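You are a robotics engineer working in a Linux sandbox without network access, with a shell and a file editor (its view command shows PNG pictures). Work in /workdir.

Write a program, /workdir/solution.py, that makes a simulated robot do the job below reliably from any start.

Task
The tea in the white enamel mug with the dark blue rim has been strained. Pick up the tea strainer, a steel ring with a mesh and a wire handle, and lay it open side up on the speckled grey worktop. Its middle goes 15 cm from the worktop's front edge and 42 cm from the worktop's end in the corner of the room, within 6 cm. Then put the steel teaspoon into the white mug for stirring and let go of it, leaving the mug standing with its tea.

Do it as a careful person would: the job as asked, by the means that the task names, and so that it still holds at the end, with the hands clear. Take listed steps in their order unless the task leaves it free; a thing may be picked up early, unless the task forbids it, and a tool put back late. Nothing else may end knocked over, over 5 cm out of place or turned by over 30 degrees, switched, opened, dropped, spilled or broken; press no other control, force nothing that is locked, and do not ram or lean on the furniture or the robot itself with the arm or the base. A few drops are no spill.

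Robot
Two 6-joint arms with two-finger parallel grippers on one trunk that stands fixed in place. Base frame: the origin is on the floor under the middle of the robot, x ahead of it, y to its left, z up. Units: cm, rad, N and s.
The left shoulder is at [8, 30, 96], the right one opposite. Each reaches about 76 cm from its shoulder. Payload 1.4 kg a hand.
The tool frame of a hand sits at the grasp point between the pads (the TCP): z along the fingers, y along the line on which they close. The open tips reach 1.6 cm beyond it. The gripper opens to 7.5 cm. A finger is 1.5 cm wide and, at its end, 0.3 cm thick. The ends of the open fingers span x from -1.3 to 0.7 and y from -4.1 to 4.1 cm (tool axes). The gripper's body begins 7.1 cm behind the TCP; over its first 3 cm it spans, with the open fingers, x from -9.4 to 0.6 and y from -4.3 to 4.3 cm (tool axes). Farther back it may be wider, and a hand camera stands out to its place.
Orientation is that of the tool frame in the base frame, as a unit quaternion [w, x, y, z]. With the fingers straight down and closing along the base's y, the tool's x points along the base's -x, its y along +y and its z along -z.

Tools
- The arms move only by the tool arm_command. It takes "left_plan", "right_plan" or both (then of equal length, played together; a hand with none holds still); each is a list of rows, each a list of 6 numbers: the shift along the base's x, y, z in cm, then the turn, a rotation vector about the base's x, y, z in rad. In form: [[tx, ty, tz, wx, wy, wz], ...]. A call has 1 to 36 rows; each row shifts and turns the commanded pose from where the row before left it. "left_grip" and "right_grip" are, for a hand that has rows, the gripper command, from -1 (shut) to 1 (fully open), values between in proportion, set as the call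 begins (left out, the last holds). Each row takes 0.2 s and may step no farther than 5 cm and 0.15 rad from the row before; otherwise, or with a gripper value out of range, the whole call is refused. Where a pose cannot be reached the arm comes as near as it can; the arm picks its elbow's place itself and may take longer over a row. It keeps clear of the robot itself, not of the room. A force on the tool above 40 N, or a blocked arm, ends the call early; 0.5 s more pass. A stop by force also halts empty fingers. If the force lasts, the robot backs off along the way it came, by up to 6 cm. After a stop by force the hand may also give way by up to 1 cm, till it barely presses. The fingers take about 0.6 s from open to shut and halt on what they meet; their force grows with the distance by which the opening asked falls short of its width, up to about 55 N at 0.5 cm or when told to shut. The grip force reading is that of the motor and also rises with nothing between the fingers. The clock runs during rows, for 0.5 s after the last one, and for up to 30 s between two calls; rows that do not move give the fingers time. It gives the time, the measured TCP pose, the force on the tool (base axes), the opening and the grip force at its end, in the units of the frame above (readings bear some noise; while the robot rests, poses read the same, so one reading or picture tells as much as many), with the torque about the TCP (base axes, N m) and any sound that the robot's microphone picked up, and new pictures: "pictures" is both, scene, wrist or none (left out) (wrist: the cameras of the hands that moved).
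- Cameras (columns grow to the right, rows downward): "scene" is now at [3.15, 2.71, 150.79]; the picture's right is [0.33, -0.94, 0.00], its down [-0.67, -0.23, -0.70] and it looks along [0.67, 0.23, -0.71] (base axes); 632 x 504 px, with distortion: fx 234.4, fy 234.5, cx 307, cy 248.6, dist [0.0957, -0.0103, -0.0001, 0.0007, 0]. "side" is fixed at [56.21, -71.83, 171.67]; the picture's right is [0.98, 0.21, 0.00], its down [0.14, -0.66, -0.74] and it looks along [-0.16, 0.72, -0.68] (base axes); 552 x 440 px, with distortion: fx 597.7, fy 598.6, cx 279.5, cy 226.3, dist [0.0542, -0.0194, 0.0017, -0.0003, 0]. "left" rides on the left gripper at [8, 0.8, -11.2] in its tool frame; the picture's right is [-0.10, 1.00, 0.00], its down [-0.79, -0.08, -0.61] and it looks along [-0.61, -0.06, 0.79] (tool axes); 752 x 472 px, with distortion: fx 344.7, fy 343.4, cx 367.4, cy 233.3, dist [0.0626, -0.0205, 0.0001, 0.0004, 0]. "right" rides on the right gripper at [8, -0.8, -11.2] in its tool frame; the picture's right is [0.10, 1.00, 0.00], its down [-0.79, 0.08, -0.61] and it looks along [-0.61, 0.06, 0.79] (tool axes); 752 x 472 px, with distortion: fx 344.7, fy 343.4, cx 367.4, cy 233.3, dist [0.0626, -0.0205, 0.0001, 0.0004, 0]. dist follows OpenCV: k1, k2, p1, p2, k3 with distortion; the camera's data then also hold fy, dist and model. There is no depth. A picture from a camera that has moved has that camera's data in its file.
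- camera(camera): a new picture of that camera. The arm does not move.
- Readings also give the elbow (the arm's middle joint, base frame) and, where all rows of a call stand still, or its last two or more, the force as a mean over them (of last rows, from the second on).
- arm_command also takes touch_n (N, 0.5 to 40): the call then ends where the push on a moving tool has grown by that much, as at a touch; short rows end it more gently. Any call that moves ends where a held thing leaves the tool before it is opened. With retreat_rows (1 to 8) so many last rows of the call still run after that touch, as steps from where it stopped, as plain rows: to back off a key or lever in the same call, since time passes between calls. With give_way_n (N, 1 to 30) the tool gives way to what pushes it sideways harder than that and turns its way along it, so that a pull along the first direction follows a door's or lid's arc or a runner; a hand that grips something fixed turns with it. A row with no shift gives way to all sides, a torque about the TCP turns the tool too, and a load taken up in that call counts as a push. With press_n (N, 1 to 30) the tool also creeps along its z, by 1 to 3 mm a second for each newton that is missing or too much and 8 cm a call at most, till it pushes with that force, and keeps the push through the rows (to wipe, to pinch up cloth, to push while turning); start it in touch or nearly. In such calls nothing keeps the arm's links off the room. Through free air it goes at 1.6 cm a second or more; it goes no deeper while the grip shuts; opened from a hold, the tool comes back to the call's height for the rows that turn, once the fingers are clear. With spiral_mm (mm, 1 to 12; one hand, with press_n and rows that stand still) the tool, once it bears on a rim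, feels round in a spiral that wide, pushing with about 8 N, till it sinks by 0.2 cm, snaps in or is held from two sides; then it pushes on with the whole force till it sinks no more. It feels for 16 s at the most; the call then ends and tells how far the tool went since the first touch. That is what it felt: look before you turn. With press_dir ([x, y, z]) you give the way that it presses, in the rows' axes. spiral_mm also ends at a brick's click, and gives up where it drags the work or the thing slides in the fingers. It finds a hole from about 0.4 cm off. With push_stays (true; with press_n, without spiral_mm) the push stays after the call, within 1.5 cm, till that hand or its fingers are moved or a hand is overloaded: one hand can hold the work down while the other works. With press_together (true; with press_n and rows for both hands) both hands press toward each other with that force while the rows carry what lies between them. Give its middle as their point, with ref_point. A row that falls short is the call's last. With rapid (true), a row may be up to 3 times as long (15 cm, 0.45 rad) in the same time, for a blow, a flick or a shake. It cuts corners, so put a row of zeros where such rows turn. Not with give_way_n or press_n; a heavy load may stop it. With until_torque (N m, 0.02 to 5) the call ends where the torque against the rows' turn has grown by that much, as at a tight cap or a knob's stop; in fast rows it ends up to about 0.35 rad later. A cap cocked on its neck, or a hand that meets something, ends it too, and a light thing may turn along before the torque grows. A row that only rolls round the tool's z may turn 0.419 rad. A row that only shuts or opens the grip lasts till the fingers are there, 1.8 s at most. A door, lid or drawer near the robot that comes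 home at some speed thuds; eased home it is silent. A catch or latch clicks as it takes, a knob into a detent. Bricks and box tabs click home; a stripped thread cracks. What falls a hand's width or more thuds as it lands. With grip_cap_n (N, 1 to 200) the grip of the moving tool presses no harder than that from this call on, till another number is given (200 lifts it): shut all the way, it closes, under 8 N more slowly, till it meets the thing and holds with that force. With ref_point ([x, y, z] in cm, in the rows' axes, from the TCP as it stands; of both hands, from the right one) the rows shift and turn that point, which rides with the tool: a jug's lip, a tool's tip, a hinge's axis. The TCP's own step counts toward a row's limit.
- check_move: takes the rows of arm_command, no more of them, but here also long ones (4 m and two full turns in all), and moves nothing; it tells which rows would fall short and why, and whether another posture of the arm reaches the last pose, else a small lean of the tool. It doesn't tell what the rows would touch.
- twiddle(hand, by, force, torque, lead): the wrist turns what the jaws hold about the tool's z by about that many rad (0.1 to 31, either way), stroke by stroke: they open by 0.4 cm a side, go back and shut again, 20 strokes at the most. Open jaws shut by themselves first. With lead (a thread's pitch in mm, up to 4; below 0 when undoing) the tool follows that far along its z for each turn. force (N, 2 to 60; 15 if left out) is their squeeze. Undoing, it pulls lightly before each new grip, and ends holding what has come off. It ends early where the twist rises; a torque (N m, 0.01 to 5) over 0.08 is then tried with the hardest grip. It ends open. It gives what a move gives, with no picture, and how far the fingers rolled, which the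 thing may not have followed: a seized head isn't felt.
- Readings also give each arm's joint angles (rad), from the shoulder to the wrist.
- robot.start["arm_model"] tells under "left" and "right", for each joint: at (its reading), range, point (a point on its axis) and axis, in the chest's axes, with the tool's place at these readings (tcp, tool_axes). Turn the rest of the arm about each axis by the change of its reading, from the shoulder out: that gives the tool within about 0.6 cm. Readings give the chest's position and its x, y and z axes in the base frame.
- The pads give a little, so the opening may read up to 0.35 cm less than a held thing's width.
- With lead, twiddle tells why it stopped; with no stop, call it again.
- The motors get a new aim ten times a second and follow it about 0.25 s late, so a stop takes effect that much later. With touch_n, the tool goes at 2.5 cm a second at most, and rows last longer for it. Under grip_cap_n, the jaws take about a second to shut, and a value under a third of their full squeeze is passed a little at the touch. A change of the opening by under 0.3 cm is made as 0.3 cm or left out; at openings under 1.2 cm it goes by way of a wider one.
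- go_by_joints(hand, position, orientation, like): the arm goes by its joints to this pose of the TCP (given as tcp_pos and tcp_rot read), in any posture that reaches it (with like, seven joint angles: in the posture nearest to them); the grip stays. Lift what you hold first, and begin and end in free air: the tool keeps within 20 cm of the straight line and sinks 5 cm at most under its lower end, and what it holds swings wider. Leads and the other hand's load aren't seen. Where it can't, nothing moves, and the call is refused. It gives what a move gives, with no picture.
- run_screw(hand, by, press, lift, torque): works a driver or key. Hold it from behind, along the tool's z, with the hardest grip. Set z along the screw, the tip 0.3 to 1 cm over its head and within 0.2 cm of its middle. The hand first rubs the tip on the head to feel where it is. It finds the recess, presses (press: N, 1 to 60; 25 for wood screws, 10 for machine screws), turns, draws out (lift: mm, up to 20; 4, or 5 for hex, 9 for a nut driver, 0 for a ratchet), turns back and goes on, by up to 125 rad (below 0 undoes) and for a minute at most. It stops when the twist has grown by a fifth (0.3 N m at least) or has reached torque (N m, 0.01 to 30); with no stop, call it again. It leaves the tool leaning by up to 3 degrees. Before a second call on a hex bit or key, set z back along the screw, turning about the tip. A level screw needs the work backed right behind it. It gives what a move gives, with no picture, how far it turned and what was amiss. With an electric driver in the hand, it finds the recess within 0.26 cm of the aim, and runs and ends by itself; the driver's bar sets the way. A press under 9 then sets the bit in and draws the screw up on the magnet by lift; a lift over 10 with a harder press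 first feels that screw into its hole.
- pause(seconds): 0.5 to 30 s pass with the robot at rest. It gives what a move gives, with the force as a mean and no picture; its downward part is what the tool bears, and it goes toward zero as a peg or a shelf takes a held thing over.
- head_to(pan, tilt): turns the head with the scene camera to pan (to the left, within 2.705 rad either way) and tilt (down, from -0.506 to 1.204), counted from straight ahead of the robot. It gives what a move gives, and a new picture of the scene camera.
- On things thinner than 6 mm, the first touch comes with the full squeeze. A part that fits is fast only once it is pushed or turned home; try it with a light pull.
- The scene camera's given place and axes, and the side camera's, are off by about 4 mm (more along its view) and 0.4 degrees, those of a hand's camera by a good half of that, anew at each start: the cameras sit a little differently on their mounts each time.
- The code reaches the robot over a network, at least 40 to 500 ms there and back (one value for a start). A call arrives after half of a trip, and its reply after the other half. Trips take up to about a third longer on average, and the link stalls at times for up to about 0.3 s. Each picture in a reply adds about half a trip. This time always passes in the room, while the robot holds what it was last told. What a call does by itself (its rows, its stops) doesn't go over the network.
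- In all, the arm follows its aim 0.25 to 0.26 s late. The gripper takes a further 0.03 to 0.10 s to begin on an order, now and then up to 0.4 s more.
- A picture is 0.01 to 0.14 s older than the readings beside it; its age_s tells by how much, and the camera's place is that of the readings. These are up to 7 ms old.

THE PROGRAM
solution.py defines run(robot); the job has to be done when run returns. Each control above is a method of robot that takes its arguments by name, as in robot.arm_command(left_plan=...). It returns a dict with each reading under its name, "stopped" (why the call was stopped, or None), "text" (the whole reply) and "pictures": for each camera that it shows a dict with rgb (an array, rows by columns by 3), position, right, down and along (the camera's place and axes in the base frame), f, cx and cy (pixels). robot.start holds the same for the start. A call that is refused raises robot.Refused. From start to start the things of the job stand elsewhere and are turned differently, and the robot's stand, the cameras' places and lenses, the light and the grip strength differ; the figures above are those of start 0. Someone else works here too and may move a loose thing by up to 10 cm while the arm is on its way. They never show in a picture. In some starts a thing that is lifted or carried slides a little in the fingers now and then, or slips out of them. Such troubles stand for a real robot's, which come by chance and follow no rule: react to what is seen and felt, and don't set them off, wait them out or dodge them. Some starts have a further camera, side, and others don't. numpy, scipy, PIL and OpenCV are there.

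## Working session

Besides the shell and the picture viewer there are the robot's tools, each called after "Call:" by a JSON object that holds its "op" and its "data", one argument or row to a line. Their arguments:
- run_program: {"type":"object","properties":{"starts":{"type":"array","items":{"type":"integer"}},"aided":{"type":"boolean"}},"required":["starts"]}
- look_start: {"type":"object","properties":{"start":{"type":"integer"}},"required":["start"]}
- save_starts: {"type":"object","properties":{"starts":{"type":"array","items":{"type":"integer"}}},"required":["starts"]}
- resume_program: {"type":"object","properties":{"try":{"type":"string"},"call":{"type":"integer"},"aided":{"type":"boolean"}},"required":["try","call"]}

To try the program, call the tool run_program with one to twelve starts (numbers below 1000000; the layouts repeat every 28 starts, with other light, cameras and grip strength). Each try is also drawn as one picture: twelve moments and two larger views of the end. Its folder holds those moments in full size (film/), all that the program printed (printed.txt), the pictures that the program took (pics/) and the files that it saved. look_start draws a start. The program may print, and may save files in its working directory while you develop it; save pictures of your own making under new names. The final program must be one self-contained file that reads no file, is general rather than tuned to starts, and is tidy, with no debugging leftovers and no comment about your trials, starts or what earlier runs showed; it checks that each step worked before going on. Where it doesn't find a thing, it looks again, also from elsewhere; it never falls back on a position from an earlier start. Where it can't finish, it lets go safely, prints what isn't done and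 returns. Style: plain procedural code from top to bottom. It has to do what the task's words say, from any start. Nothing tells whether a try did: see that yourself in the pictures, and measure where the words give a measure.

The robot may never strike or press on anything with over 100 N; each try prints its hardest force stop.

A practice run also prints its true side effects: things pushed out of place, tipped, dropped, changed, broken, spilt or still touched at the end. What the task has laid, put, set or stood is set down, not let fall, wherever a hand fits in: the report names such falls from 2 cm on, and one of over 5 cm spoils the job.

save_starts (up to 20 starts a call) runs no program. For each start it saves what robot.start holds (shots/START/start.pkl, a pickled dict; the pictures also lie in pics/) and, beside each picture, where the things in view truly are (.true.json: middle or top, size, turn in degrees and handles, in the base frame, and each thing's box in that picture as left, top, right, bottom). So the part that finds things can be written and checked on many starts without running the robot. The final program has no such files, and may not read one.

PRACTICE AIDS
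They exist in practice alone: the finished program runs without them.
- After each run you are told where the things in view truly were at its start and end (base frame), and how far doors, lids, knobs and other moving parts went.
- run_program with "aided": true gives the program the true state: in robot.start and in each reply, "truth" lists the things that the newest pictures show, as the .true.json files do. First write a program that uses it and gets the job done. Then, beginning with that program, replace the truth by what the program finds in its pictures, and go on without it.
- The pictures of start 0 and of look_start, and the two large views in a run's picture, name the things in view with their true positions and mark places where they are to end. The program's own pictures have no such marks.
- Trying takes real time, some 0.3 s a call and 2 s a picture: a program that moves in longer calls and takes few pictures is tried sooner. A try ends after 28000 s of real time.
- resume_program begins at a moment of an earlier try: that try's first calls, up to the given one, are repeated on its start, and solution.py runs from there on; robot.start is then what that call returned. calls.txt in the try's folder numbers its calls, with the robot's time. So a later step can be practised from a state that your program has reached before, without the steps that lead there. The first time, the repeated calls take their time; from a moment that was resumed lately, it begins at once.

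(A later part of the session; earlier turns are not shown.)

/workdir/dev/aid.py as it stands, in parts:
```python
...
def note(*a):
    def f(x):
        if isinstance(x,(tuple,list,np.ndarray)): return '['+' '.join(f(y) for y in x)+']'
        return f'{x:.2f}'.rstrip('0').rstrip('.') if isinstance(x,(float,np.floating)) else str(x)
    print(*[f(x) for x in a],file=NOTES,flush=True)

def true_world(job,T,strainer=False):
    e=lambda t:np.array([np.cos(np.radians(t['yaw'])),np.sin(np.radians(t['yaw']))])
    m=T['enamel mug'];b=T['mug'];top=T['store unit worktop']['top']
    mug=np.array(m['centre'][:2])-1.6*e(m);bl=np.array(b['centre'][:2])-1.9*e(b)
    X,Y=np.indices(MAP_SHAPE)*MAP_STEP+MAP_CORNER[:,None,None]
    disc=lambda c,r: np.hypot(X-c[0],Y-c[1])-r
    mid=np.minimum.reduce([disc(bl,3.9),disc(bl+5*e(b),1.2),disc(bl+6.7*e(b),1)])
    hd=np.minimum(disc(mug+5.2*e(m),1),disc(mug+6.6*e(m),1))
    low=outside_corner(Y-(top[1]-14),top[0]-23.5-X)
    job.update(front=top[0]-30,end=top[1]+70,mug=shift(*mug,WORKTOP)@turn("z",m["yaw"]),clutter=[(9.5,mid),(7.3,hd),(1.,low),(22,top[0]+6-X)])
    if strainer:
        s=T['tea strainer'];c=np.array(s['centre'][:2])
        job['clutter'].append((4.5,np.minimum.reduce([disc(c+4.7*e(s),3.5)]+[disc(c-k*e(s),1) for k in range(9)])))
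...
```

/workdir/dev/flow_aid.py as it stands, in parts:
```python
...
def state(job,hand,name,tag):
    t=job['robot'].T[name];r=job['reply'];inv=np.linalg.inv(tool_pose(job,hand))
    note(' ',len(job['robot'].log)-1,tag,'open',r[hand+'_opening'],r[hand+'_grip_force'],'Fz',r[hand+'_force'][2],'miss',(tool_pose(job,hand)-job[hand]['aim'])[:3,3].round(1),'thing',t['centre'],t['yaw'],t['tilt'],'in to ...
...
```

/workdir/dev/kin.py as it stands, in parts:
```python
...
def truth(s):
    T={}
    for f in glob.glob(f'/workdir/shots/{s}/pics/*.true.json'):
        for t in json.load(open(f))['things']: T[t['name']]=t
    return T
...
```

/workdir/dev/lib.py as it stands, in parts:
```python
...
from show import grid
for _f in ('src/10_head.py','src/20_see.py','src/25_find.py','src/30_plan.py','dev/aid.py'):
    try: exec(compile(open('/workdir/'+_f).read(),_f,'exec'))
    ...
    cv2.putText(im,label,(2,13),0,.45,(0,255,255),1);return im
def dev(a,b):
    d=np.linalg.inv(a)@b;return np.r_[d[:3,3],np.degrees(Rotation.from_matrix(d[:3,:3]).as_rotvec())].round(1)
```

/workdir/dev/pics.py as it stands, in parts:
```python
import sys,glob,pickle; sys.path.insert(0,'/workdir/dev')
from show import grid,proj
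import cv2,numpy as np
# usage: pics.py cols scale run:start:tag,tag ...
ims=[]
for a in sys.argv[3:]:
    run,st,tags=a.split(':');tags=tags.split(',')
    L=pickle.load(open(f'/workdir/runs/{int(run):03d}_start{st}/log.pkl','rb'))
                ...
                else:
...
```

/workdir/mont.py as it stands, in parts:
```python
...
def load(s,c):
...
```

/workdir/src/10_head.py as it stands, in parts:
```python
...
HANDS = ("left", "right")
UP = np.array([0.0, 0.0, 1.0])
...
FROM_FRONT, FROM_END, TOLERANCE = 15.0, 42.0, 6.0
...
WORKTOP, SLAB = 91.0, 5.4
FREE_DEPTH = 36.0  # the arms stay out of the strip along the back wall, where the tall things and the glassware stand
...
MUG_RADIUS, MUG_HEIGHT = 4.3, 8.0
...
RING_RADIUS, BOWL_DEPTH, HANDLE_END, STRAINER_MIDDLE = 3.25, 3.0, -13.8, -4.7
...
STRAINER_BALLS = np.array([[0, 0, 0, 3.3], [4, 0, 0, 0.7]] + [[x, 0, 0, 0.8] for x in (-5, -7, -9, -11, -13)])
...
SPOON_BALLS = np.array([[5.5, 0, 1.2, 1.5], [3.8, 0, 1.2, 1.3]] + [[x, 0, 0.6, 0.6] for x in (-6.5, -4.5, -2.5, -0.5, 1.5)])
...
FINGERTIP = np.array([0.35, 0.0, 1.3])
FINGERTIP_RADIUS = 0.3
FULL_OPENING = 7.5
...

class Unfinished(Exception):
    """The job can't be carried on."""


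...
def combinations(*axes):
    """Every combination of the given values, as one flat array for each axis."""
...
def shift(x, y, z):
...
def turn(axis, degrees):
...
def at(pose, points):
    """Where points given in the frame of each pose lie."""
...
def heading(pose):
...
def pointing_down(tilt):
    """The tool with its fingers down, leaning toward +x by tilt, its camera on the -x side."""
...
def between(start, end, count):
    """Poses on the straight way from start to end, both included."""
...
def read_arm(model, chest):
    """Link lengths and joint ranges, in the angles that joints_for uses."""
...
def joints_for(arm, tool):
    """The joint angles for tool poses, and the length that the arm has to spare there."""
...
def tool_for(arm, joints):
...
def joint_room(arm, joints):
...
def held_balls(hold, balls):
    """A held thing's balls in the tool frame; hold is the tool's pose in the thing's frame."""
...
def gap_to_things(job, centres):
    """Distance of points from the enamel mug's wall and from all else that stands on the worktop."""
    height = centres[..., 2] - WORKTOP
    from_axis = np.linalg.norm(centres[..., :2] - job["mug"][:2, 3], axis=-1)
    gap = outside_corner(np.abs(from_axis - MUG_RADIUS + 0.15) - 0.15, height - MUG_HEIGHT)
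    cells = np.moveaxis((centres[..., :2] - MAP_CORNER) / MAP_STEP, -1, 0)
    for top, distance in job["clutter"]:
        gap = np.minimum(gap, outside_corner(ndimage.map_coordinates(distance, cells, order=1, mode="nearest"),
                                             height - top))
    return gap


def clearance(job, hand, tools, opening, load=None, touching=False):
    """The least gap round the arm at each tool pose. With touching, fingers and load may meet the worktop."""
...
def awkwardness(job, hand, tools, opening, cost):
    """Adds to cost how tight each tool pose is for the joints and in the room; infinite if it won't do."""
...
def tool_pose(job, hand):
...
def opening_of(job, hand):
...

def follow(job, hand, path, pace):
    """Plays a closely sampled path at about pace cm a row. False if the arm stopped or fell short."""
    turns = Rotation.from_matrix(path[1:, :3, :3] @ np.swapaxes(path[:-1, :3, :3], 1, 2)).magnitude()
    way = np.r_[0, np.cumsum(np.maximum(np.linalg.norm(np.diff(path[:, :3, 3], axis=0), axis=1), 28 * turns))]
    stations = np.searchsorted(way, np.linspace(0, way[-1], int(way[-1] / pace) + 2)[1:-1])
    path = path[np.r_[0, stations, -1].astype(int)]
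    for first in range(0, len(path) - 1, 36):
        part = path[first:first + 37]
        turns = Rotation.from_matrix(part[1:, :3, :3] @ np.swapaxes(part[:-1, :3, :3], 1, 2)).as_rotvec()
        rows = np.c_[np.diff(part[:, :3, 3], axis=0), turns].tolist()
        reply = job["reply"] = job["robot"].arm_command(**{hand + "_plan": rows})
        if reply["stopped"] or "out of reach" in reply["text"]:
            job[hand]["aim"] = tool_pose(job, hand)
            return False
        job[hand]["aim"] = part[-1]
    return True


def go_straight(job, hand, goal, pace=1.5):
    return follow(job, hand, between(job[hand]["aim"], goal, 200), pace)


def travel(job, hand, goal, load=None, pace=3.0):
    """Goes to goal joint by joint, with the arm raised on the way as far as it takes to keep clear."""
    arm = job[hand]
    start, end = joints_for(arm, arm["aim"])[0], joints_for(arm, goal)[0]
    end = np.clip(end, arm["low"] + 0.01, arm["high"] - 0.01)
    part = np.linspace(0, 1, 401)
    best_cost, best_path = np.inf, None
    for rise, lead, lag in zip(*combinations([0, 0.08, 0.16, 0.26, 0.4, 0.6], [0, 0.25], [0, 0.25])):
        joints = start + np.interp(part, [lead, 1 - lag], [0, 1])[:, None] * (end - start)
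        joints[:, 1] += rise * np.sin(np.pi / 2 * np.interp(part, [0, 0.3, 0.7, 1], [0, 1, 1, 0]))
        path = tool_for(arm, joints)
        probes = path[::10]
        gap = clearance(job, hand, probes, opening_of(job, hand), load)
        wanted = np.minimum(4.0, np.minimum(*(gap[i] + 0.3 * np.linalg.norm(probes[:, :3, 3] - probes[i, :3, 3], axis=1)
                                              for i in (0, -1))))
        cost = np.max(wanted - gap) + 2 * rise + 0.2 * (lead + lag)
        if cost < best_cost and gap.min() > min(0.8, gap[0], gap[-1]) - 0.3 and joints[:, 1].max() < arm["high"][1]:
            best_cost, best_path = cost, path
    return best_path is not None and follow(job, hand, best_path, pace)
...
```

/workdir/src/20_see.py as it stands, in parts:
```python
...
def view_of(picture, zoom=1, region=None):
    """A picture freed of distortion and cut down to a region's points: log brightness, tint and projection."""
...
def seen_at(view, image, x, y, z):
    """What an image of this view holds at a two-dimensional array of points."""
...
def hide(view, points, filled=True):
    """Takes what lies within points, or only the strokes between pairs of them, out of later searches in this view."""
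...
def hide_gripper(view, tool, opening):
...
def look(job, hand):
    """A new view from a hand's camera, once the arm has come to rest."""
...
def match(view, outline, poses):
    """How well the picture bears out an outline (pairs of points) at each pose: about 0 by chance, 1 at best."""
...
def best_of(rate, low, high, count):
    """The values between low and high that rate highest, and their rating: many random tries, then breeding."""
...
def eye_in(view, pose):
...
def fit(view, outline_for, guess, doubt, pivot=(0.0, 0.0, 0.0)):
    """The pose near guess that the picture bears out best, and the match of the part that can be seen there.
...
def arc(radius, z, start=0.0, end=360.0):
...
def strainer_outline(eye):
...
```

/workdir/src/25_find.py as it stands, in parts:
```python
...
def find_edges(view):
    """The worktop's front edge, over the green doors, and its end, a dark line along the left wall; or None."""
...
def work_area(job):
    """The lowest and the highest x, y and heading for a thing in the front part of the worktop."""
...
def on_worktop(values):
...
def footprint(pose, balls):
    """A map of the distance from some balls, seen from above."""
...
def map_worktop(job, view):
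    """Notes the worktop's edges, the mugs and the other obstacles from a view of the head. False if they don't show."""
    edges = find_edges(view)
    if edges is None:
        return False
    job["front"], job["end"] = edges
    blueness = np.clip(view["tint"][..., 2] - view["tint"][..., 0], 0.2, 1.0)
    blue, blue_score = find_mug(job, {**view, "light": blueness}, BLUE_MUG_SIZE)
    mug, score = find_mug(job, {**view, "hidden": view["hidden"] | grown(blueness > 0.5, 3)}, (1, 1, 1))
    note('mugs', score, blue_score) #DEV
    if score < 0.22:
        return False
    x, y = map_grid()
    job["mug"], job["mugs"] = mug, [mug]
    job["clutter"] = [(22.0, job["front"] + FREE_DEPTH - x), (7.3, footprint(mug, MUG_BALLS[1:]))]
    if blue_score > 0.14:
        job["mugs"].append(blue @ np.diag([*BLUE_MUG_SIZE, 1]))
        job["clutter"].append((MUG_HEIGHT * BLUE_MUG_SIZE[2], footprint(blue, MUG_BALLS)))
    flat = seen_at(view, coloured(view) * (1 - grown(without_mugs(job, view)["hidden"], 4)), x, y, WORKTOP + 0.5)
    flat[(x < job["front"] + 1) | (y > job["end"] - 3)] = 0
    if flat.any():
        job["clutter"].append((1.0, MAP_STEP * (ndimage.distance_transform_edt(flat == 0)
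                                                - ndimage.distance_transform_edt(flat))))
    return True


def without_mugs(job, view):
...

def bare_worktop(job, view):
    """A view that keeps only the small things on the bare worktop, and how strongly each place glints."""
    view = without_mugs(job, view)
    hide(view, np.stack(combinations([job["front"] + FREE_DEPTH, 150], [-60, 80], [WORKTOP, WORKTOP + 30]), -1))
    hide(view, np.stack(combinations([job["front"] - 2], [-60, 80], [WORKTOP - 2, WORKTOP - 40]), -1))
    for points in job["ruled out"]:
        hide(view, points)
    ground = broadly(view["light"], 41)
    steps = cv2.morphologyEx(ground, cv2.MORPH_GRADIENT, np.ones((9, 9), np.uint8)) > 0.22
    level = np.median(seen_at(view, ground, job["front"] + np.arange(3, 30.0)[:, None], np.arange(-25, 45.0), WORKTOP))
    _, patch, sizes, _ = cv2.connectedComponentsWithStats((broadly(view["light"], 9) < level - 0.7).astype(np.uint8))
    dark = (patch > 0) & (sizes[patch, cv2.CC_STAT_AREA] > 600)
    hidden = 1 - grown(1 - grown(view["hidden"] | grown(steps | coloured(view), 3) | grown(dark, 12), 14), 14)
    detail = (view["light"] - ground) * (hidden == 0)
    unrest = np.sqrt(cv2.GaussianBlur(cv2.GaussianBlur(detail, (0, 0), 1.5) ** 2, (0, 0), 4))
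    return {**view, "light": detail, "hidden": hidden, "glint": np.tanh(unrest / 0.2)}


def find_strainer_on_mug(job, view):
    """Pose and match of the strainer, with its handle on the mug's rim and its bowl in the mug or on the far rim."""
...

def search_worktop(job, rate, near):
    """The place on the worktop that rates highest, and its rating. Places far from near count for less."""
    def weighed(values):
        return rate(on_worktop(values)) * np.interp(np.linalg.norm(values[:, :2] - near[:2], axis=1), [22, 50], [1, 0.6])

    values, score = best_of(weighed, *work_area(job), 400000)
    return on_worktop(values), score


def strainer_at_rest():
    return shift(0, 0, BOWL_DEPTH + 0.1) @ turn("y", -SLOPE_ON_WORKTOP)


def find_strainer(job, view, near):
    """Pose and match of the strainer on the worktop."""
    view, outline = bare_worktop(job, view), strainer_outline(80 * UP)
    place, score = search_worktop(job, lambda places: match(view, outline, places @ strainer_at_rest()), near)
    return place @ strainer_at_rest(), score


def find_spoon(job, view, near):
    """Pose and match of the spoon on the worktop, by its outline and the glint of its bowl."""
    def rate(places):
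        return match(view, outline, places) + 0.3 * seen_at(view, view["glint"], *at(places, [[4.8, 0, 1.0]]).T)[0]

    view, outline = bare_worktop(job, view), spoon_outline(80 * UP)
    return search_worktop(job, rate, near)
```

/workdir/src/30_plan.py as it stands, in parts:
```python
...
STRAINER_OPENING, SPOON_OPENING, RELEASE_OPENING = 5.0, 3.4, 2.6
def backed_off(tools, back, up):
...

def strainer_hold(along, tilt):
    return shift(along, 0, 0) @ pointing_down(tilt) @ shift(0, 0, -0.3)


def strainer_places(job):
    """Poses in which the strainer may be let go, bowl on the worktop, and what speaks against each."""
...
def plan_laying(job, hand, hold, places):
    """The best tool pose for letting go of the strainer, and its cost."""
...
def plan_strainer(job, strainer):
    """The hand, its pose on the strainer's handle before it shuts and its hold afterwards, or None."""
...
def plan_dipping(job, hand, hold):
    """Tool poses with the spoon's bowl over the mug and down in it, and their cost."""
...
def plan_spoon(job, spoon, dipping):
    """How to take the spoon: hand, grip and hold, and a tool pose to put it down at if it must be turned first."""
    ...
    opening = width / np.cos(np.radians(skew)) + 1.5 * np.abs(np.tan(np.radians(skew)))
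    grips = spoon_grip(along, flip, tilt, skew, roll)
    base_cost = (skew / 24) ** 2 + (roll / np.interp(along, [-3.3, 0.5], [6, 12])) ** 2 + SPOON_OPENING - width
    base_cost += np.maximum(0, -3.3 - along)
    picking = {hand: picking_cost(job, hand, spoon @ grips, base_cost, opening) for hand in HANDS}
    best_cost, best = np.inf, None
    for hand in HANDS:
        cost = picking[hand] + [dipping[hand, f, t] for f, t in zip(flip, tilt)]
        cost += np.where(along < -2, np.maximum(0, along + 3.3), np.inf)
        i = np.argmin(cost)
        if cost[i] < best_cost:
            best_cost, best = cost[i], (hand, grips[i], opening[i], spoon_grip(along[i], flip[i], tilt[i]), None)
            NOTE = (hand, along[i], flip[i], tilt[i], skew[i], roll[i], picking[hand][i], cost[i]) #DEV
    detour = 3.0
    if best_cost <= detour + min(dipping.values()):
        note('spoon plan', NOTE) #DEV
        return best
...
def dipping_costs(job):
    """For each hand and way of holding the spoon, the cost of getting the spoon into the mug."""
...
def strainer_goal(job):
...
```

```bash
cd /workdir && python3 - <<'E'
s=open('src/10_head.py').read()
s=s.replace('''class Unfinished(Exception):
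    """The job can't be carried on."""
''','''class Setback(Exception):
    """A step didn't work out."""


def check(condition, trouble):
    if not condition:
        raise Setback(trouble)
''')
s=s.replace('for top, distance in job["clutter"]:','for top, distance in job["clutter"] + job["loose"]:')
old=s[s.index('def follow('):]
new='''def follow(job, hand, path, pace):
    """Plays a closely sampled path at about pace cm a row."""
    turns = Rotation.from_matrix(path[1:, :3, :3] @ np.swapaxes(path[:-1, :3, :3], 1, 2)).magnitude()
    way = np.r_[0, np.cumsum(np.maximum(np.linalg.norm(np.diff(path[:, :3, 3], axis=0), axis=1), 28 * turns))]
    stations = np.searchsorted(way, np.linspace(0, way[-1], int(way[-1] / pace) + 2)[1:-1])
    path = path[np.r_[0, stations, -1].astype(int)]
    for first in range(0, len(path) - 1, 36):
        part = path[first:first + 37]
        turns = Rotation.from_matrix(part[1:, :3, :3] @ np.swapaxes(part[:-1, :3, :3], 1, 2)).as_rotvec()
        rows = np.c_[np.diff(part[:, :3, 3], axis=0), turns].tolist()
        reply = job["reply"] = job["robot"].arm_command(**{hand + "_plan": rows})
        arrived = not reply["stopped"] and "out of reach" not in reply["text"]
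        job[hand]["aim"] = part[-1] if arrived else tool_pose(job, hand)
        check(arrived, f"the {hand} arm stopped: {reply['stopped'] or 'out of reach'}")


def go_straight(job, hand, goal, pace=1.5):
    follow(job, hand, between(job[hand]["aim"], goal, 200), pace)


def detour(arm, goal, rise, ahead, lead, lag, count):
    """Tool poses on a way to goal joint by joint, with the shoulder raised and the tool further ahead in between."""
    start, end = np.clip(joints_for(arm, np.array([arm["aim"], goal]))[0], arm["low"] + 0.01, arm["high"] - 0.01)
    part = np.linspace(0, 1, count)
    bulge = np.sin(np.pi / 2 * np.interp(part, [0, 0.3, 0.7, 1], [0, 1, 1, 0]))
    joints = start + np.interp(part, [lead, 1 - lag], [0, 1])[:, None] * (end - start)
    joints[:, 1] += rise * bulge
    return shift(ahead * bulge, 0, 0) @ tool_for(arm, joints)


def travel(job, hand, goal, load=None):
    """Goes to goal by a way that keeps clear of the things, and a load low and over the worktop."""
    arm = job[hand]
    best_cost, best = np.inf, None
    for rise, ahead, lead, lag in zip(*combinations([0, 0.08, 0.16, 0.26, 0.4, 0.6], [0, 4, 8], [0, 0.25], [0, 0.25])):
        path = detour(arm, goal, rise, ahead, lead, lag, 41)
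        joints, spare = joints_for(arm, path)
        gap = clearance(job, hand, path, opening_of(job, hand), load)
        wanted = np.minimum(*(gap[i] + 0.3 * np.linalg.norm(path[:, :3, 3] - path[i, :3, 3], axis=1) for i in (0, -1)))
        cost = np.max(np.minimum(wanted, 4.0) - gap) + 2 * rise + 0.05 * ahead + 0.2 * (lead + lag)
        if load is not None:
            x, _, z = at(path, load[:, :3].mean(0)).T
            cost += 0.5 * np.mean(np.maximum(0, job["front"] + 4 + 0.3 * (z - WORKTOP) - x))
        possible = min(joint_room(arm, joints).min(), spare.min()) > -1e-6 and gap.min() > min(0.8, gap[0], gap[-1]) - 0.3
        if possible and cost < best_cost:
            best_cost, best = cost, (rise, ahead, lead, lag)
    check(best, f"the {hand} arm has no clear way")
    follow(job, hand, detour(arm, goal, *best, 401), 3.0 if load is None else 2.0)


def set_opening(job, hand, opening):
    job["reply"] = job["robot"].arm_command(**{hand + "_plan": [[0.0] * 6] * 3,
                                               hand + "_grip": 2 * opening / FULL_OPENING - 1})


def settle(job, hand, goal):
    """Goes straight to goal and takes out what the soft joints leave between the tool and it."""
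    go_straight(job, hand, goal, 1.0)
    for _ in range(2):
        miss = goal[:3, 3] - tool_pose(job, hand)[:3, 3]
        if np.linalg.norm(miss) > 0.3:
            go_straight(job, hand, shift(*np.clip(0.8 * miss, -1, 1)) @ job[hand]["aim"])


def touch_down(job, hand, depth):
    """Lowers the hand in small steps until it no longer follows them, by depth at the most."""
    heights = [tool_pose(job, hand)[2, 3]]
    F = [job["reply"][hand + "_force"][2]] #DEV
    for _ in range(round(depth / 0.4)):
        go_straight(job, hand, shift(0, 0, -0.4) @ job[hand]["aim"])
        heights.append(tool_pose(job, hand)[2, 3])
        F.append(job["reply"][hand + "_force"][2]) #DEV
        if len(heights) > 3 and heights[-4] - heights[-1] < 0.35 and job["reply"][hand + "_force"][2] > 5:
            break
    note('  touch', -np.diff(heights), F, 'lag', heights[-1] - job[hand]["aim"][2, 3]) #DEV


def park(job, hand):
    """Draws the open hand back and aside, clear of the worktop and out of the head's view."""
    outward = 40.0 * np.sign(job[hand]["base"][1])
    goal = shift(*job[hand]["base"]) @ turn("z", outward) @ shift(19, 0, 8) @ pointing_down(25.0)
    if np.linalg.norm(goal[:3, 3] - job[hand]["aim"][:3, 3]) > 2:
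        travel(job, hand, goal)
    if opening_of(job, hand) < FULL_OPENING - 0.5:
        set_opening(job, hand, FULL_OPENING)
'''
s=s.replace(old,new)
open('src/10_head.py','w').write(s)

s=open('src/25_find.py').read()
old=s[s.index('def bare_worktop'):s.index('    ground = broadly')]
new='''def bare_worktop(job, view):
    """A view that keeps only the small things on the bare worktop, and how strongly each place glints."""
    view = {**view, "hidden": view["hidden"].copy()}
    hide(view, np.stack(combinations([job["front"] + FREE_DEPTH, 150], [-60, 80], [WORKTOP, WORKTOP + 30]), -1))
    at_the_back = view["hidden"] > 0
    hide(view, np.stack(combinations([job["front"] - 2], [-60, 80], [WORKTOP - 2, WORKTOP - 40]), -1))
    if job["laid"] is not None:
        hide(view, at(job["laid"], strainer_outline(80 * UP)))
    view = without_mugs(job, view)
'''
s=s.replace(old,new)
s=s.replace('''    dark = (patch > 0) & (sizes[patch, cv2.CC_STAT_AREA] > 600)
''','''    dark = (patch > 0) & ((sizes[patch, cv2.CC_STAT_AREA] > 600) | np.isin(patch, patch[at_the_back]))
''')
old=s[s.index('def search_worktop'):s.index('def strainer_at_rest')]
new='''def search_worktop(job, thing, rate):
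    """The place that rates highest for a thing, and its rating.

    Places count for less far from where it is expected, and where a close look has missed it.
    """
    def weighed(values):
        places = on_worktop(values)
        weight = np.interp(np.linalg.norm(values[:, :2] - job["expected"], axis=1), [22, 50], [1, 0.6])
        for spot in job["ruled out"]:
            weight[np.linalg.norm(at(places, thing["balls"][0, :3])[:, :2] - spot[:2], axis=1) < 2.5] *= 0.6
        return rate(places) * weight

    values, score = best_of(weighed, *work_area(job), 400000)
    return on_worktop(values), score


'''
s=s.replace(old,new)
s=s.replace("def find_strainer(job, view, near):","def find_strainer(job, view):").replace("def find_spoon(job, view, near):","def find_spoon(job, view):")
s=s.replace('''    """Pose and match of the strainer on the worktop."""
''','''    """The strainer's pose on the mug or on the worktop, or None."""
    pose, score = find_strainer_on_mug(job, view)
    note('strainer on mug', score) #DEV
    if score > 0.09:
        return pose
''')
s=s.replace('''search_worktop(job, lambda places: match(view, outline, places @ strainer_at_rest()), near)
    return place @ strainer_at_rest(), score''','''search_worktop(job, STRAINER, lambda places: match(view, outline, places @ strainer_at_rest()))
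    note('strainer on worktop', score, place[:2, 3], heading(place)) #DEV
    return place @ strainer_at_rest() if score > 0.1 else None''')
s=s.replace('''"""Pose and match of the spoon on the worktop, by its outline and the glint of its bowl."""''','''"""The spoon's pose on the worktop, found by its outline and the glint of its bowl, or None."""''')
s=s.replace('''    return search_worktop(job, rate, near)''','''    place, score = search_worktop(job, SPOON, rate)
    note('spoon on worktop', score, place[:2, 3], heading(place)) #DEV
    return place if score > 0.33 else None''')
s=s.replace('''    edges = find_edges(view)
    if edges is None:
        return False
    job["front"], job["end"] = edges
''','''    if "mug" not in job:
        edges = find_edges(view)
        if edges is None:
            return False
        job["front"], job["end"] = edges
''')
open('src/25_find.py','w').write(s)

s=open('src/20_see.py').read()
s+='''

# How each thing is fitted to a hand's view: doubt and pivot as in fit, and the least match that counts as seen.
MUG = {"name": "mug", "outline": mug_outline, "doubt": np.array([1.3, 1.3, 1.0, 3, 3, 0]), "pivot": (0, 0, 8), "enough": 0.28}
STRAINER = {"name": "strainer", "outline": strainer_outline, "doubt": np.array([1.3, 1.3, 1.0, 3, 3, 5]), "pivot": (-7, 0, 0),
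            "enough": 0.17, "balls": STRAINER_BALLS}
SPOON = {"name": "spoon", "outline": spoon_outline, "doubt": np.array([1.3, 1.3, 0.9, 2, 3, 4]), "pivot": (0, 0, 0),
         "enough": 0.18, "balls": SPOON_BALLS}
'''
open('src/20_see.py','w').write(s)

s=open('src/30_plan.py').read()
s=s.replace("cost += np.where(along < -2, np.maximum(0, along + 3.3), np.inf)","cost[along > -3] = np.inf")
s=s.replace("detour","regrip")
s=s.replace('''def strainer_hold(''','''def plan_look(job, hand, near, points, distance):
    """A tool pose close to near from which the hand's camera looks down on points from about that distance."""
    steps = np.arange(-18, 19, 3)
    dx, dy, dz, nod = combinations(steps, steps, np.arange(0, 16, 3), [-15, 0, 15, 30, 45])
    tools = shift(dx, dy, dz) @ near @ turn("y", -nod)
    sight = {**job[hand]["sight"], "hidden": np.pad(job[hand]["sight"]["hidden"][30:-30, 30:-30], 30, constant_values=1)}
    hide_gripper(sight, np.eye(4), opening_of(job, hand))
    hidden = seen_at(sight, sight["hidden"], *at(np.linalg.inv(tools), points).T).mean(0)
    ray = at(tools, sight["eye"]) - points.mean(0)
    steepness = np.degrees(np.arctan2(ray[:, 2], np.hypot(ray[:, 0], ray[:, 1])))
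    cost = (12 * hidden + ((np.linalg.norm(ray, axis=1) - distance) / 8) ** 2 + (np.maximum(0, 60 - steepness) / 20) ** 2
            + np.sqrt(dx ** 2 + dy ** 2 + dz ** 2) / 15 + np.abs(nod) / 40 + np.maximum(0, 1 - dz / 3))
    cost = awkwardness(job, hand, tools, opening_of(job, hand), cost)
    check(np.isfinite(cost.min()), f"the {hand} hand has nowhere to look from")
    i = np.argmin(cost); note('  look', dx[i], dy[i], dz[i], nod[i], 'hid', hidden[i], 'steep', steepness[i], 'cost', cost[i]) #DEV
    return tools[np.argmin(cost)]


def strainer_hold(''')
open('src/30_plan.py','w').write(s)
E
cat > src/40_flow.py <<'E'


# ---------------------------------------------------------------- looking around

HEAD_POSES = [(0.15, 0.85), (0.45, 0.75), (-0.1, 0.95)]


def head_views(job):
    """Views of the head, turned one way after another, with the arms out of the way. Each renews the map."""
    for hand in HANDS:
        park(job, hand)
    region = np.stack(combinations([22, 100], [-50, 90], [WORKTOP - 6, WORKTOP + 9]), -1)
    for pan, tilt in HEAD_POSES:
        if job["head"] != (pan, tilt):
            job["robot"].head_to(pan=pan, tilt=tilt)
            job["head"] = (pan, tilt)
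        job["robot"].tag = 'survey' #DEV
        view = view_of(job["robot"].camera(camera="scene")["pictures"]["scene"], 2, region)
        if map_worktop(job, view):
            yield view


def locate(job, thing, find):
    for view in head_views(job):
        pose = find(job, view)
        if pose is not None:
            return pose
    job["ruled out"] = []
    raise Setback(f"the {thing['name']} doesn't show in any picture")


def recognise(view, thing, guess, share=1.0):
    """A thing's pose in a hand's view; the guess is off by about that share of the usual doubt."""
    doubt = thing["doubt"] * np.repeat([share, np.sqrt(share)], 3)
    pose, score = fit(view, thing["outline"], guess, doubt, thing["pivot"])
    note('  see', thing['name'], share, 'score', score, 'moved', dev(guess @ shift(*thing['pivot']), pose @ shift(*thing['pivot']))) #DEV
    check(score > thing["enough"], f"the {thing['name']} isn't where it was expected")
    return pose


def inspect(job, hand, thing, pose, near):
    """Brings the hand's camera over a thing and gives the thing's pose as this hand sees it."""
    points = at(pose, thing["outline"](80 * UP)[:, 0])
    travel(job, hand, plan_look(job, hand, near, points, 20.0), job[hand]["load"])
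    job["robot"].tag = 'wide' #DEV
    view = look(job, hand)
    if thing is STRAINER and pose[2, 3] > WORKTOP + MUG_HEIGHT - 1:
        return recognise(view, thing, recognise(view, MUG, job["mug"]) @ np.linalg.inv(job["mug"]) @ pose, 0.4)
    return recognise(view, thing, pose)


# ---------------------------------------------------------------- taking things

def aimed(planned, seen, grip):
    """The tool's pose for a grip on a thing that is seen a little off its planned place and heading."""
    tool = turn("z", heading(seen) - heading(planned)) @ planned @ grip
    tool[:3, 3] = at(seen, grip[:3, 3])
    return tool


def close_in(job, hand, thing, pose, grip, opening):
    """Brings the open fingers to just short of their grip, looking on the way. Gives the thing's pose as last seen."""
    job["ruled out"].append(at(pose, thing["balls"][0, :3]))
    seen = inspect(job, hand, thing, pose, backed_off(pose @ grip, 2.5, 2.5))
    job["ruled out"], job["expected"] = [], pose[:2, 3]
    hover = backed_off(aimed(pose, seen, grip), 2.5, 2.5)
    if clearance(job, hand, hover, FULL_OPENING, touching=True) < 2:
        set_opening(job, hand, opening)
    travel(job, hand, hover)
    job["robot"].tag = 'hover' #DEV
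    seen = recognise(look(job, hand), thing, seen, 0.55)
    set_opening(job, hand, opening)
    return seen


def as_obstacle(pose, balls):
    return [(at(pose, part[:, :3])[:, 2].max() + 1 - WORKTOP, footprint(pose, part)) for part in (balls[:3], balls[3:])]


def lift(job, hand, thing, hold, widths):
    """Lifts what the fingers have shut on, and checks by its width that it is the thing's handle."""
    arm = job[hand]
    arm["taken at"], arm["load"] = tool_pose(job, hand), held_balls(hold, thing["balls"])
    state(job, hand, thing, hold, 'shut') #DEV
    check(widths[0] < opening_of(job, hand) < widths[1], f"the fingers haven't got the {thing['name']} by its handle")
    go_straight(job, hand, backed_off(arm["taken at"], 0.5, 3.0), 1.0)
    state(job, hand, thing, hold, 'lifted') #DEV
    check(widths[0] < opening_of(job, hand) < widths[1], f"the {thing['name']} has slipped")


def let_go(job, hand, opening, back, up):
    set_opening(job, hand, opening)
    job[hand]["load"] = None
    go_straight(job, hand, backed_off(job[hand]["aim"], back, up), 1.0)


def recover(job):
    """After a setback, puts back what a hand still holds and draws the hands away."""
    for hand in HANDS:
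        arm = job[hand]
        if arm["load"] is None:
            continue
        job["expected"] = tool_pose(job, hand)[:2, 3]
        if opening_of(job, hand) > 0.05 and np.linalg.norm(tool_pose(job, hand)[:3, 3] - arm["taken at"][:3, 3]) > 0.5:
            travel(job, hand, backed_off(arm["taken at"], 0.5, 3.0), arm["load"])
            go_straight(job, hand, arm["taken at"], 0.8)
        let_go(job, hand, opening_of(job, hand) + 2.2, 2.5, 3.5)


# ---------------------------------------------------------------- the job

def lay_strainer(job):
    job["laid"], job["loose"] = None, []
    strainer = locate(job, STRAINER, find_strainer)
    plan = plan_strainer(job, strainer)
    check(plan, "no grip on the strainer is within reach")
    hand, grip, hold = plan
    job["loose"] = as_obstacle(strainer, STRAINER_BALLS)
    seen = close_in(job, hand, STRAINER, strainer, grip, STRAINER_OPENING)
    settle(job, hand, aimed(strainer, seen, grip))
    job["robot"].tag = 'at' #DEV
    recognise(look(job, hand), STRAINER, seen, 0.25)
    set_opening(job, hand, 0)
    job["loose"] = []
    lift(job, hand, STRAINER, hold, (1.0, 2.1))

    place, cost = plan_laying(job, hand, hold, strainer_places(job))
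    travel(job, hand, backed_off(place, 0, 4), job[hand]["load"])
    state(job, hand, STRAINER, hold, 'over') #DEV
    go_straight(job, hand, backed_off(place, 0, 1.2), 0.8)
    touch_down(job, hand, 2.4)
    state(job, hand, STRAINER, hold, 'down') #DEV
    let_go(job, hand, STRAINER_OPENING, 1.0, 5.0)
    state(job, hand, STRAINER, hold, 'laid') #DEV

    released = place @ np.linalg.inv(hold)
    laid = shift(*released[:2, 3], WORKTOP) @ turn("z", heading(released)) @ strainer_at_rest()
    job["expected"], job["loose"] = laid[:2, 3], as_obstacle(laid, STRAINER_BALLS)
    inspect(job, hand, STRAINER, laid, job[hand]["aim"])
    laid = locate(job, STRAINER, find_strainer)
    off = np.linalg.norm(at(laid, [STRAINER_MIDDLE, 0, 0])[:2] - strainer_goal(job))
    note('laid off goal', off) #DEV
    check(off < TOLERANCE - 0.7, f"the strainer lies {off:.1f} cm from its place")
    job["laid"], job["loose"] = laid, as_obstacle(laid, STRAINER_BALLS)


def take_spoon(job):
    """Picks the spoon up. Gives the hand, its hold and, if the spoon must be turned first, where to put it down."""
    spoon = locate(job, SPOON, find_spoon)
    plan = plan_spoon(job, spoon, dipping_costs(job))
    check(plan, "no grip on the spoon is within reach")
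    hand, grip, opening, hold, put = plan
    seen = close_in(job, hand, SPOON, spoon, grip, opening)
    settle(job, hand, backed_off(aimed(spoon, seen, grip), 0, 2.0))
    go_straight(job, hand, shift(0, 0, -1.0) @ job[hand]["aim"], 0.6)
    touch_down(job, hand, 4.0)
    tip = at(tool_pose(job, hand), FINGERTIP)
    note('  tip over seen', at(np.linalg.inv(seen), tip) - at(grip, FINGERTIP), 'over worktop', tip[2] - WORKTOP - FINGERTIP_RADIUS) #DEV
    job["robot"].tag = 'at' #DEV
    seen = recognise(look(job, hand), SPOON, seen, 0.3)
    note('  tip over seen', at(np.linalg.inv(seen), tip) - at(grip, FINGERTIP)) #DEV
    set_opening(job, hand, 1.6)
    go_straight(job, hand, shift(0, 0, -0.3) @ job[hand]["aim"])
    set_opening(job, hand, 0)
    job["robot"].tag = 'shut'; look(job, hand) #DEV
    lift(job, hand, SPOON, hold, (0.25, 0.95))
    return hand, hold, put


def stand_spoon(job):
    hand, hold, put = take_spoon(job)
    if put is not None:
        travel(job, hand, backed_off(put, 0, 3), job[hand]["load"])
        go_straight(job, hand, backed_off(put, 0, 1.0), 0.8)
        touch_down(job, hand, 2.4)
        state(job, hand, SPOON, hold, 'put') #DEV
        let_go(job, hand, SPOON_OPENING, 2.5, 3.5)
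        job["expected"] = put[:2, 3]
        hand, hold, put = take_spoon(job)
        check(put is None, "the spoon still lies awkwardly")

    over, inside, cost = plan_dipping(job, hand, hold)
    check(np.isfinite(cost), "the spoon can't be brought into the mug in this grip")
    seen = inspect(job, hand, MUG, job["mug"], over)
    offset = shift(*(at(seen, MUG_HEIGHT * UP) - at(job["mug"], MUG_HEIGHT * UP)) * [1, 1, 0.5])
    note('  mug offset', offset[:3, 3], 'dip cost', cost) #DEV
    travel(job, hand, offset @ over, job[hand]["load"])
    settle(job, hand, offset @ over)
    job["robot"].tag = 'over'; job['robot'].arm_command(**{hand + "_plan": [[0.0] * 6]}, pictures="both") #DEV
    state(job, hand, SPOON, hold, 'over') #DEV
    go_straight(job, hand, offset @ inside, 1.0)
    state(job, hand, SPOON, hold, 'in') #DEV
    let_go(job, hand, RELEASE_OPENING, 4.0, 1.0)
    state(job, hand, SPOON, hold, 'free') #DEV
    go_straight(job, hand, backed_off(job[hand]["aim"], 0, 3))
    set_opening(job, hand, FULL_OPENING)
    travel(job, hand, plan_look(job, hand, job[hand]["aim"], at(job["mug"], arc(5.5, 9)), 20.0))
    job["robot"].tag = 'done'; look(job, hand) #DEV
    next(head_views(job)) #DEV


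def keep_trying(job, step):
    """Repeats a step of the job, from a new look each time, until it has worked. False if it doesn't."""
    for _ in range(8):
        try:
            recover(job)
            step(job)
            return True
        except (Setback, job["robot"].Refused) as trouble:
            print("Setback:", trouble)
            note('SETBACK', len(job['robot'].log) - 1, trouble) #DEV
    return False


def run(robot):
    job = {"robot": robot, "reply": robot.start, "head": None, "ruled out": [], "expected": np.array([50.0, 0.0]),
           "front": 30.0, "clutter": [], "loose": [], "laid": None}
    for hand in HANDS:
        tool, view = tool_pose(job, hand), view_of(robot.start["pictures"][hand])
        job[hand] = read_arm(robot.start["arm_model"][hand], np.array(robot.start["chest position"]))
        job[hand].update(aim=tool, load=None, sight={"matrix": view["matrix"] @ tool, "eye": eye_in(view, tool),
                                                     "hidden": view["hidden"]})
    if not keep_trying(job, lay_strainer):
        print("Not done: the strainer isn't in its place, and the spoon isn't in the mug.")
    else:
        job["expected"] = job["mug"][:2, 3]
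        if not keep_trying(job, stand_spoon):
            print("Not done: the spoon isn't in the mug.")
    recover(job)
    for hand in HANDS:
        park(job, hand)
E
python3 - <<'E'
import sys; sys.path.insert(0,'/workdir/dev')
from kin import *
for s in range(28):
    r=start(s);T=truth(s);print(s,np.round(r['left_tcp_pos']),np.round(r['right_tcp_pos']),round(T['store unit worktop']['top'][0]-30),round(T['store unit worktop']['top'][1]+70),end=' | ')
print(start(0)['arm_model']['left']['range'], start(0)['arm_model']['left']['point'])
E
```

```text
0 [ 31.  30. 103.] [ 24. -46. 103.] 33 62 | 1 [40. 30. 89.] [ 39. -30.  88.] 48 67 | 2 [31. 30. 88.] [ 30. -30.  88.] 38 62 | 3 [ 31.  30. 103.] [ 24. -46. 103.] 33 62 | 4 [31. 30. 88.] [ 31. -30.  88.] 38 62 | 5 [31. 30. 88.] [ 31. -30.  88.] 38 67 | 6 [ 31.  30. 103.] [ 24. -46. 103.] 33 62 | 7 [31. 30. 88.] [ 31. -30.  88.] 38 67 | 8 [ 31.  30. 103.] [ 24. -46. 103.] 33 62 | 9 [40. 30. 89.] [ 40. -30.  88.] 48 67 | 10 [30. 30. 89.] [ 31. -30.  88.] 38 67 | 11 [31. 30. 88.] [ 31. -30.  88.] 38 62 | 12 [31. 30. 89.] [ 31. -30.  88.] 38 62 | 13 [ 31.  30. 103.] [ 24. -46. 103.] 33 62 | 14 [40. 30. 89.] [ 40. -30.  88.] 53 62 | 15 [ 31.  30. 103.] [ 24. -46. 103.] 33 67 | 16 [ 31.  30. 103.] [ 24. -46. 103.] 33 62 | 17 [39. 30. 89.] [ 40. -30.  88.] 53 62 | 18 [31. 30. 89.] [ 31. -30.  88.] 38 67 | 19 [31. 30. 89.] [ 31. -30.  88.] 38 67 | 20 [30. 30. 89.] [ 31. -30.  88.] 43 62 | 21 [30. 30. 89.] [ 31. -30.  89.] 38 62 | 22 [40. 30. 88.] [ 40. -30.  88.] 53 62 | 23 [40. 30. 88.] [ 40. -30.  88.] 53 62 | 24 [40. 30. 89.] [ 40. -30.  89.] 53 62 | 25 [31. 30. 89.] [ 31. -30.  88.] 38 67 | 26 [31. 30. 89.] [ 31. -30.  88.] 38 62 | 27 [31. 30. 88.] [ 31. -30.  88.] 38 62 | [[-2.58309, 3.01942], [-1.53589, 2.05949], [0.0, 0.0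], [0.03491, 3.05433], [-1.53589, 1.53589], [0.03491, 3.10669], [-2.05949, 2.05949]] [[6.0, 30.0, -4.09], [8.0, 30.0, 0.0], [8.0, 30.0, 0.0], [10.21, 30.01, 26.31], [34.92, 30.05, 31.36], [38.88, 30.06, 23.97], [34.94, 30.07, 20.43]]
```

```bash
cd /workdir && python3 - <<'E'
s=open('src/10_head.py').read()
s=s.replace('''    if np.linalg.norm(goal[:3, 3] - job[hand]["aim"][:3, 3]) > 2:
        travel(job, hand, goal)
''','''    if "mug" not in job:
        go_straight(job, hand, goal, 3.0)
    elif np.linalg.norm(goal[:3, 3] - job[hand]["aim"][:3, 3]) > 2:
        travel(job, hand, goal)
''')
open('src/10_head.py','w').write(s)
s=open('src/40_flow.py').read()
s=s.replace('''"ruled out": [], "expected": np.array([50.0, 0.0]),
           "front": 30.0, "clutter": [], "loose": [], "laid": None}''','''"ruled out": [], "loose": [], "laid": None}''')
open('src/40_flow.py','w').write(s)
s=open('src/25_find.py').read()
s=s.replace('''    job["mug"], job["mugs"] = mug, [mug]
''','''    job["mug"], job["mugs"] = mug, [mug]
    job.setdefault("expected", mug[:2, 3])
''')
open('src/25_find.py','w').write(s)
s=open('dev/aid.py').read()
s=s.replace("job.update(front","job.update(loose=[],front")
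s+='''def dev(a,b):
    d=np.linalg.inv(a)@b;return np.r_[d[:3,3],np.degrees(Rotation.from_matrix(d[:3,:3]).as_rotvec())].round(1)
def state(job,hand,thing,hold,tag):
    r=job['reply'];inv=np.linalg.inv(tool_pose(job,hand));t=job['robot'].T.get('teaspoon' if thing is SPOON else 'tea strainer')
    a=[' ',len(job['robot'].log)-1,tag,'open',r[hand+'_opening'],'Fz',r[hand+'_force'][2]]
    if t:
        P=tool_pose(job,hand)@np.linalg.inv(hold)
        a+=['true',t['centre'],t['yaw'],t['tilt'],'off',(at(np.linalg.inv(P),t['centre'])-([0,0,.7] if thing is SPOON else [-4.48,0,.16])).round(1)]
    note(*a)
'''
open('dev/aid.py','w').write(s)
E
cat > build.sh <<'E'
#!/bin/bash
cd /workdir
if [ "$1" = final ]; then cat src/*.py | grep -v '#DEV$' > solution.py; else cat src/*.py dev/aid.py dev/spy.py > solution.py; fi
python3 -c "import ast;ast.parse(open('solution.py').read())" && wc -l solution.py
E
chmod +x build.sh; ./build.sh; python3 -c "
import sys;sys.path.insert(0,'dev')
from kin import *
print(truth(0)['teaspoon'],truth(0)['tea strainer'])"
```

```text
1219 solution.py
{'name': 'teaspoon', 'centre': [58.8, -13.9, 91.7], 'size': [14.0, 2.9, 1.4], 'yaw': -7.0, 'tilt': 0, 'foot_top_z': [91.0, 92.4], 'handles': [[56.9, -13.7, 91.7]], 'box': [25, 375, 57, 396]} {'name': 'tea strainer', 'centre': [44.7, 0.1, 100.7], 'size': [18.4, 6.5, 4.7], 'yaw': -90.0, 'tilt': 8, 'foot_top_z': [97.0, 104.4], 'handles': [[44.7, 4.0, 99.2]], 'box': [-26, 317, 127, 386]}
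```

Call:
{"op": "run_program", "data": {
  "starts": [1],
  "aided": true
}}

```text
start 1: the program ran to its end; ended at 241 s after 107 calls; force stops 0; side effects: none; picture: runs/008_start1/film.png
truly, at the start (base frame, cm): tea strainer middle [51.2, 10.8, 100.7], turned -90.0 degrees; store unit worktop top [78.4, -3.0, 91.0], turned -90.0 degrees; teaspoon middle [56.6, -4.4, 91.7], turned 14.0 degrees; enamel mug middle [51.5, 9.0, 95.0], turned -80.0 degrees; mug middle [57.5, 39.7, 95.7], turned -90.0 degrees; folded cleaning cloth middle [63.0, -25.0, 91.3], its own corners [[54.9, -16.8, 91.1], [54.8, -17.5, 91.3], [55.3, -17.4, 91.4], [55.6, -17.1, 91.6]], 26% lying open; marker pen middle [60.0, -45.0, 91.9], turned -20.0 degrees; top store unit drawer middle [72.2, 40.7, 77.9], slid to 0.0 (shut 0.0, open 47.5); batch card middle [61.0, -60.0, 91.0], its own corners [[56.8, -53.9, 91.0], [57.7, -66.6, 91.0], [65.2, -66.1, 91.0], [64.3, -53.4, 91.0]], 100% lying open; kettle switch middle [75.3, 43.3, 94.8], turned to 0.0 degrees (shut 0.0, open 14.0); labelled sachet middle [78.0, -35.0, 91.4]; right store unit cupboard drawer middle [72.2, -49.1, 77.9], slid to 0.0 (shut 0.0, open 47.5); labelled sachet middle [78.0, -22.0, 91.4]; second store unit drawer middle [72.2, 40.7, 63.5], slid to 0.0 (shut 0.0, open 47.5); left store unit cupboard drawer middle [72.2, -5.4, 77.9], slid to 0.0 (shut 0.0, open 47.5)
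truly, at the end (base frame, cm): tea strainer middle [64.9, 25.2, 93.4], turned -2.0 degrees; store unit worktop top [78.4, -3.0, 91.0], turned -90.0 degrees; teaspoon middle [50.2, 9.4, 96.5], turned 23.0 degrees; enamel mug middle [51.5, 9.0, 95.0], turned -80.0 degrees; mug middle [57.5, 39.7, 95.7], turned -90.0 degrees; marker pen middle [60.0, -45.0, 91.9], turned -20.0 degrees
truly, parts that move: top store unit drawer slides from 0 (shut) to 475 (open) mm: 0 at the start, 0 to 0 on the way, 0 at the end; kettle switch turns from 0 (shut) to 14 (open) degrees: 0 at the start, 0 to 0 on the way, 0 at the end; right store unit cupboard drawer slides from 0 (shut) to 475 (open) mm: 0 at the start, 0 to 0 on the way, 0 at the end; second store unit drawer slides from 0 (shut) to 475 (open) mm: 0 at the start, 0 to 0 on the way, 0 at the end; left store unit cupboard drawer slides from 0 (shut) to 475 (open) mm: 0 at the start, 0 to 0 on the way, 0 at the end; kettle lid turns from 0 (shut) to 82 (open) degrees: -0 at the start, -0 to -0 on the way, -0 at the end
Setback: the fingers haven't got the spoon by its handle
Setback: the fingers haven't got the spoon by its handle
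solution.py:533: RuntimeWarning: divide by zero encountered in scalar divide
  half = np.degrees(np.arccos(min(1.0, 4.04 / np.hypot(*eye[:2]))))
```

```bash
cd /workdir; cat runs/008_start1/notes.txt; python3 dev/pics.py 4 0.6 8:1:wide,hover,at,shut,over/right,done
```

```text
edges 0.04 8.71 0.47
mugs 0.35 0.25
strainer on mug 0.17
strainer plan [left -11.8 20 0 14 1.77 1.96]
  look -3 0 3 -15 hid 0 steep 24.52 cost 4.11
  see mug 1 score 0.39 moved [-0.3 -0.2 0.7 2 -1.8 0]
  see strainer 0.4 score 0.3 moved [-0.4 -0 -0.4 -0.4 2 1.3]
  see strainer 0.55 score 0.33 moved [-0.1 -0.2 -0.4 0.9 0.9 0.7]
  see strainer 0.25 score 0.28 moved [0.2 -0.2 0.1 -0.2 1.4 -0.4]
  12 shut open 1.62 Fz 0.6 true [51.7 10.8 100.7] -91 8 off [0.5 0.1 -0.3]
  13 lifted open 1.62 Fz -4.7 true [51.4 10.9 104] -91 8 off [0.8 0.1 -0.4]
  14 over open 1.62 Fz 3 true [64.4 25.6 95.4] -3 18 off [0.9 0.4 -1.2]
  touch [0.11 0.21 0.09 0.02] [2.5 1.6 3 5.9 6.4] lag 1.28
  19 down open 1.65 Fz 6.4 true [65.3 25.6 94] -2 14 off [1 0.4 -0.8]
  21 laid open 5.04 Fz -2.4 true [64.9 25.2 93.4] -2 3 off [0.9 0.1 -6]
  look 0 0 3 0 hid 0.01 steep 33.88 cost 2.34
  see strainer 1 score 0.21 moved [0.9 0.1 0.9 -2.8 -2.7 -3.3]
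mugs 0.4 0.25
strainer on mug 0.04
strainer on worktop 0.11 [70.91 25.88] 0.13
laid off goal 2.14
mugs 0.4 0.26
spoon on worktop 0.49 [57.03 -3.91] 17.89
spoon plan [left -3.3 0 50 -12 0 0.25 1.71]
  look -3 6 3 -15 hid 0 steep 28.92 cost 4
  see spoon 1 score 0.27 moved [-0.3 -1.9 0.2 -0.1 -1.4 -6]
  see spoon 0.55 score 0.33 moved [-1.6 0.9 0.9 -0.6 2 0.1]
  touch [0.51 0.37 0.22 0.2 0.01 0.06 0.03] [2.6 2.1 1.3 2.7 2.2 3.9 4 5.1] lag 1.44
  tip over seen [0.13 -0.23 0.19] over worktop 1.31
  see spoon 0.3 score 0.29 moved [-0 0.2 -0.2 -0.4 -0.8 0.8]
  tip over seen [0.14 -0.39 0.46]
  47 shut open 0.12 Fz 4.6 true [57.1 -5.5 92.2] 10 91 off [1.1 1.1 -0.9]
SETBACK 47 the fingers haven't got the spoon by its handle
mugs 0.4 0.25
spoon on worktop 0.51 [57.55 -4.28] 12.16
spoon plan [left -3.3 0 50 -12 0 0.25 1.71]
  look -3 6 6 -15 hid 0 steep 33.89 cost 4.11
  see spoon 1 score 0.3 moved [-0.3 -1.3 0.3 1.2 -2.4 -2.2]
  see spoon 0.55 score 0.38 moved [-0.4 0.5 0.3 1.4 1.2 0.8]
  touch [0.29 0.17 0.04 0.01] [1.6 2.2 5.5 4.4 6.6] lag 1.45
  tip over seen [-0.01 -0.19 0.86] over worktop 1.33
  see spoon 0.3 score 0.27 moved [0.4 0.3 -0 1.1 0.7 1]
  tip over seen [-0.42 -0.36 0.86]
  68 shut open 0.15 Fz 4 true [57.3 -5.2 92.2] 9 91 off [-0 1.2 -0.9]
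SETBACK 68 the fingers haven't got the spoon by its handle
mugs 0.4 0.25
spoon on worktop 0.51 [57.87 -4.02] 16.13
spoon plan [left -3.3 0 50 -12 0 0.25 1.71]
  look -3 0 3 0 hid 0 steep 21.23 cost 4.34
  see spoon 1 score 0.24 moved [-1.7 -0.2 0.9 -0.7 1.8 1.5]
  see spoon 0.55 score 0.28 moved [-0.2 0.2 0.1 -0.8 -1 0.9]
  touch [0.07 0.03 0.01] [2.1 3.7 2.8 5.3] lag 0.83
  tip over seen [0.05 -0 0.24] over worktop 1.33
  see spoon 0.3 score 0.23 moved [-0.2 0.1 -0.1 -1.4 0.3 -1.4]
  tip over seen [0.27 -0.21 0.34]
  89 shut open 0.66 Fz 3.1 true [57.3 -4.9 91.7] 4 6 off [0.8 0.7 -1.4]
  90 lifted open 0.66 Fz -3.2 true [57 -4.5 94.7] 4 5 off [1 0.9 -1.5]
  look -6 3 0 15 hid 0 steep 61.62 cost 3.15
  see mug 1 score 0.45 moved [1 -1.3 1.9 3.3 -0.5 0]
  mug offset [-0.94 -1.33 0.95] dip cost 1.3
  98 over open 0.66 Fz -5.2 true [49.3 9.6 107.8] 24 108 off [1.3 -0.4 -0.7]
  99 in open 0.66 Fz 1.3 true [50.3 9.6 98.1] 23 108 off [1.4 -0.4 -0.7]
  101 free open 2.58 Fz -2 true [50.2 9.4 96.5] 23 137 off [6.7 -0.3 -1.7]
  look 3 3 3 0 hid 0 steep 65.73 cost 1.02
mugs 0.38 0.25
```

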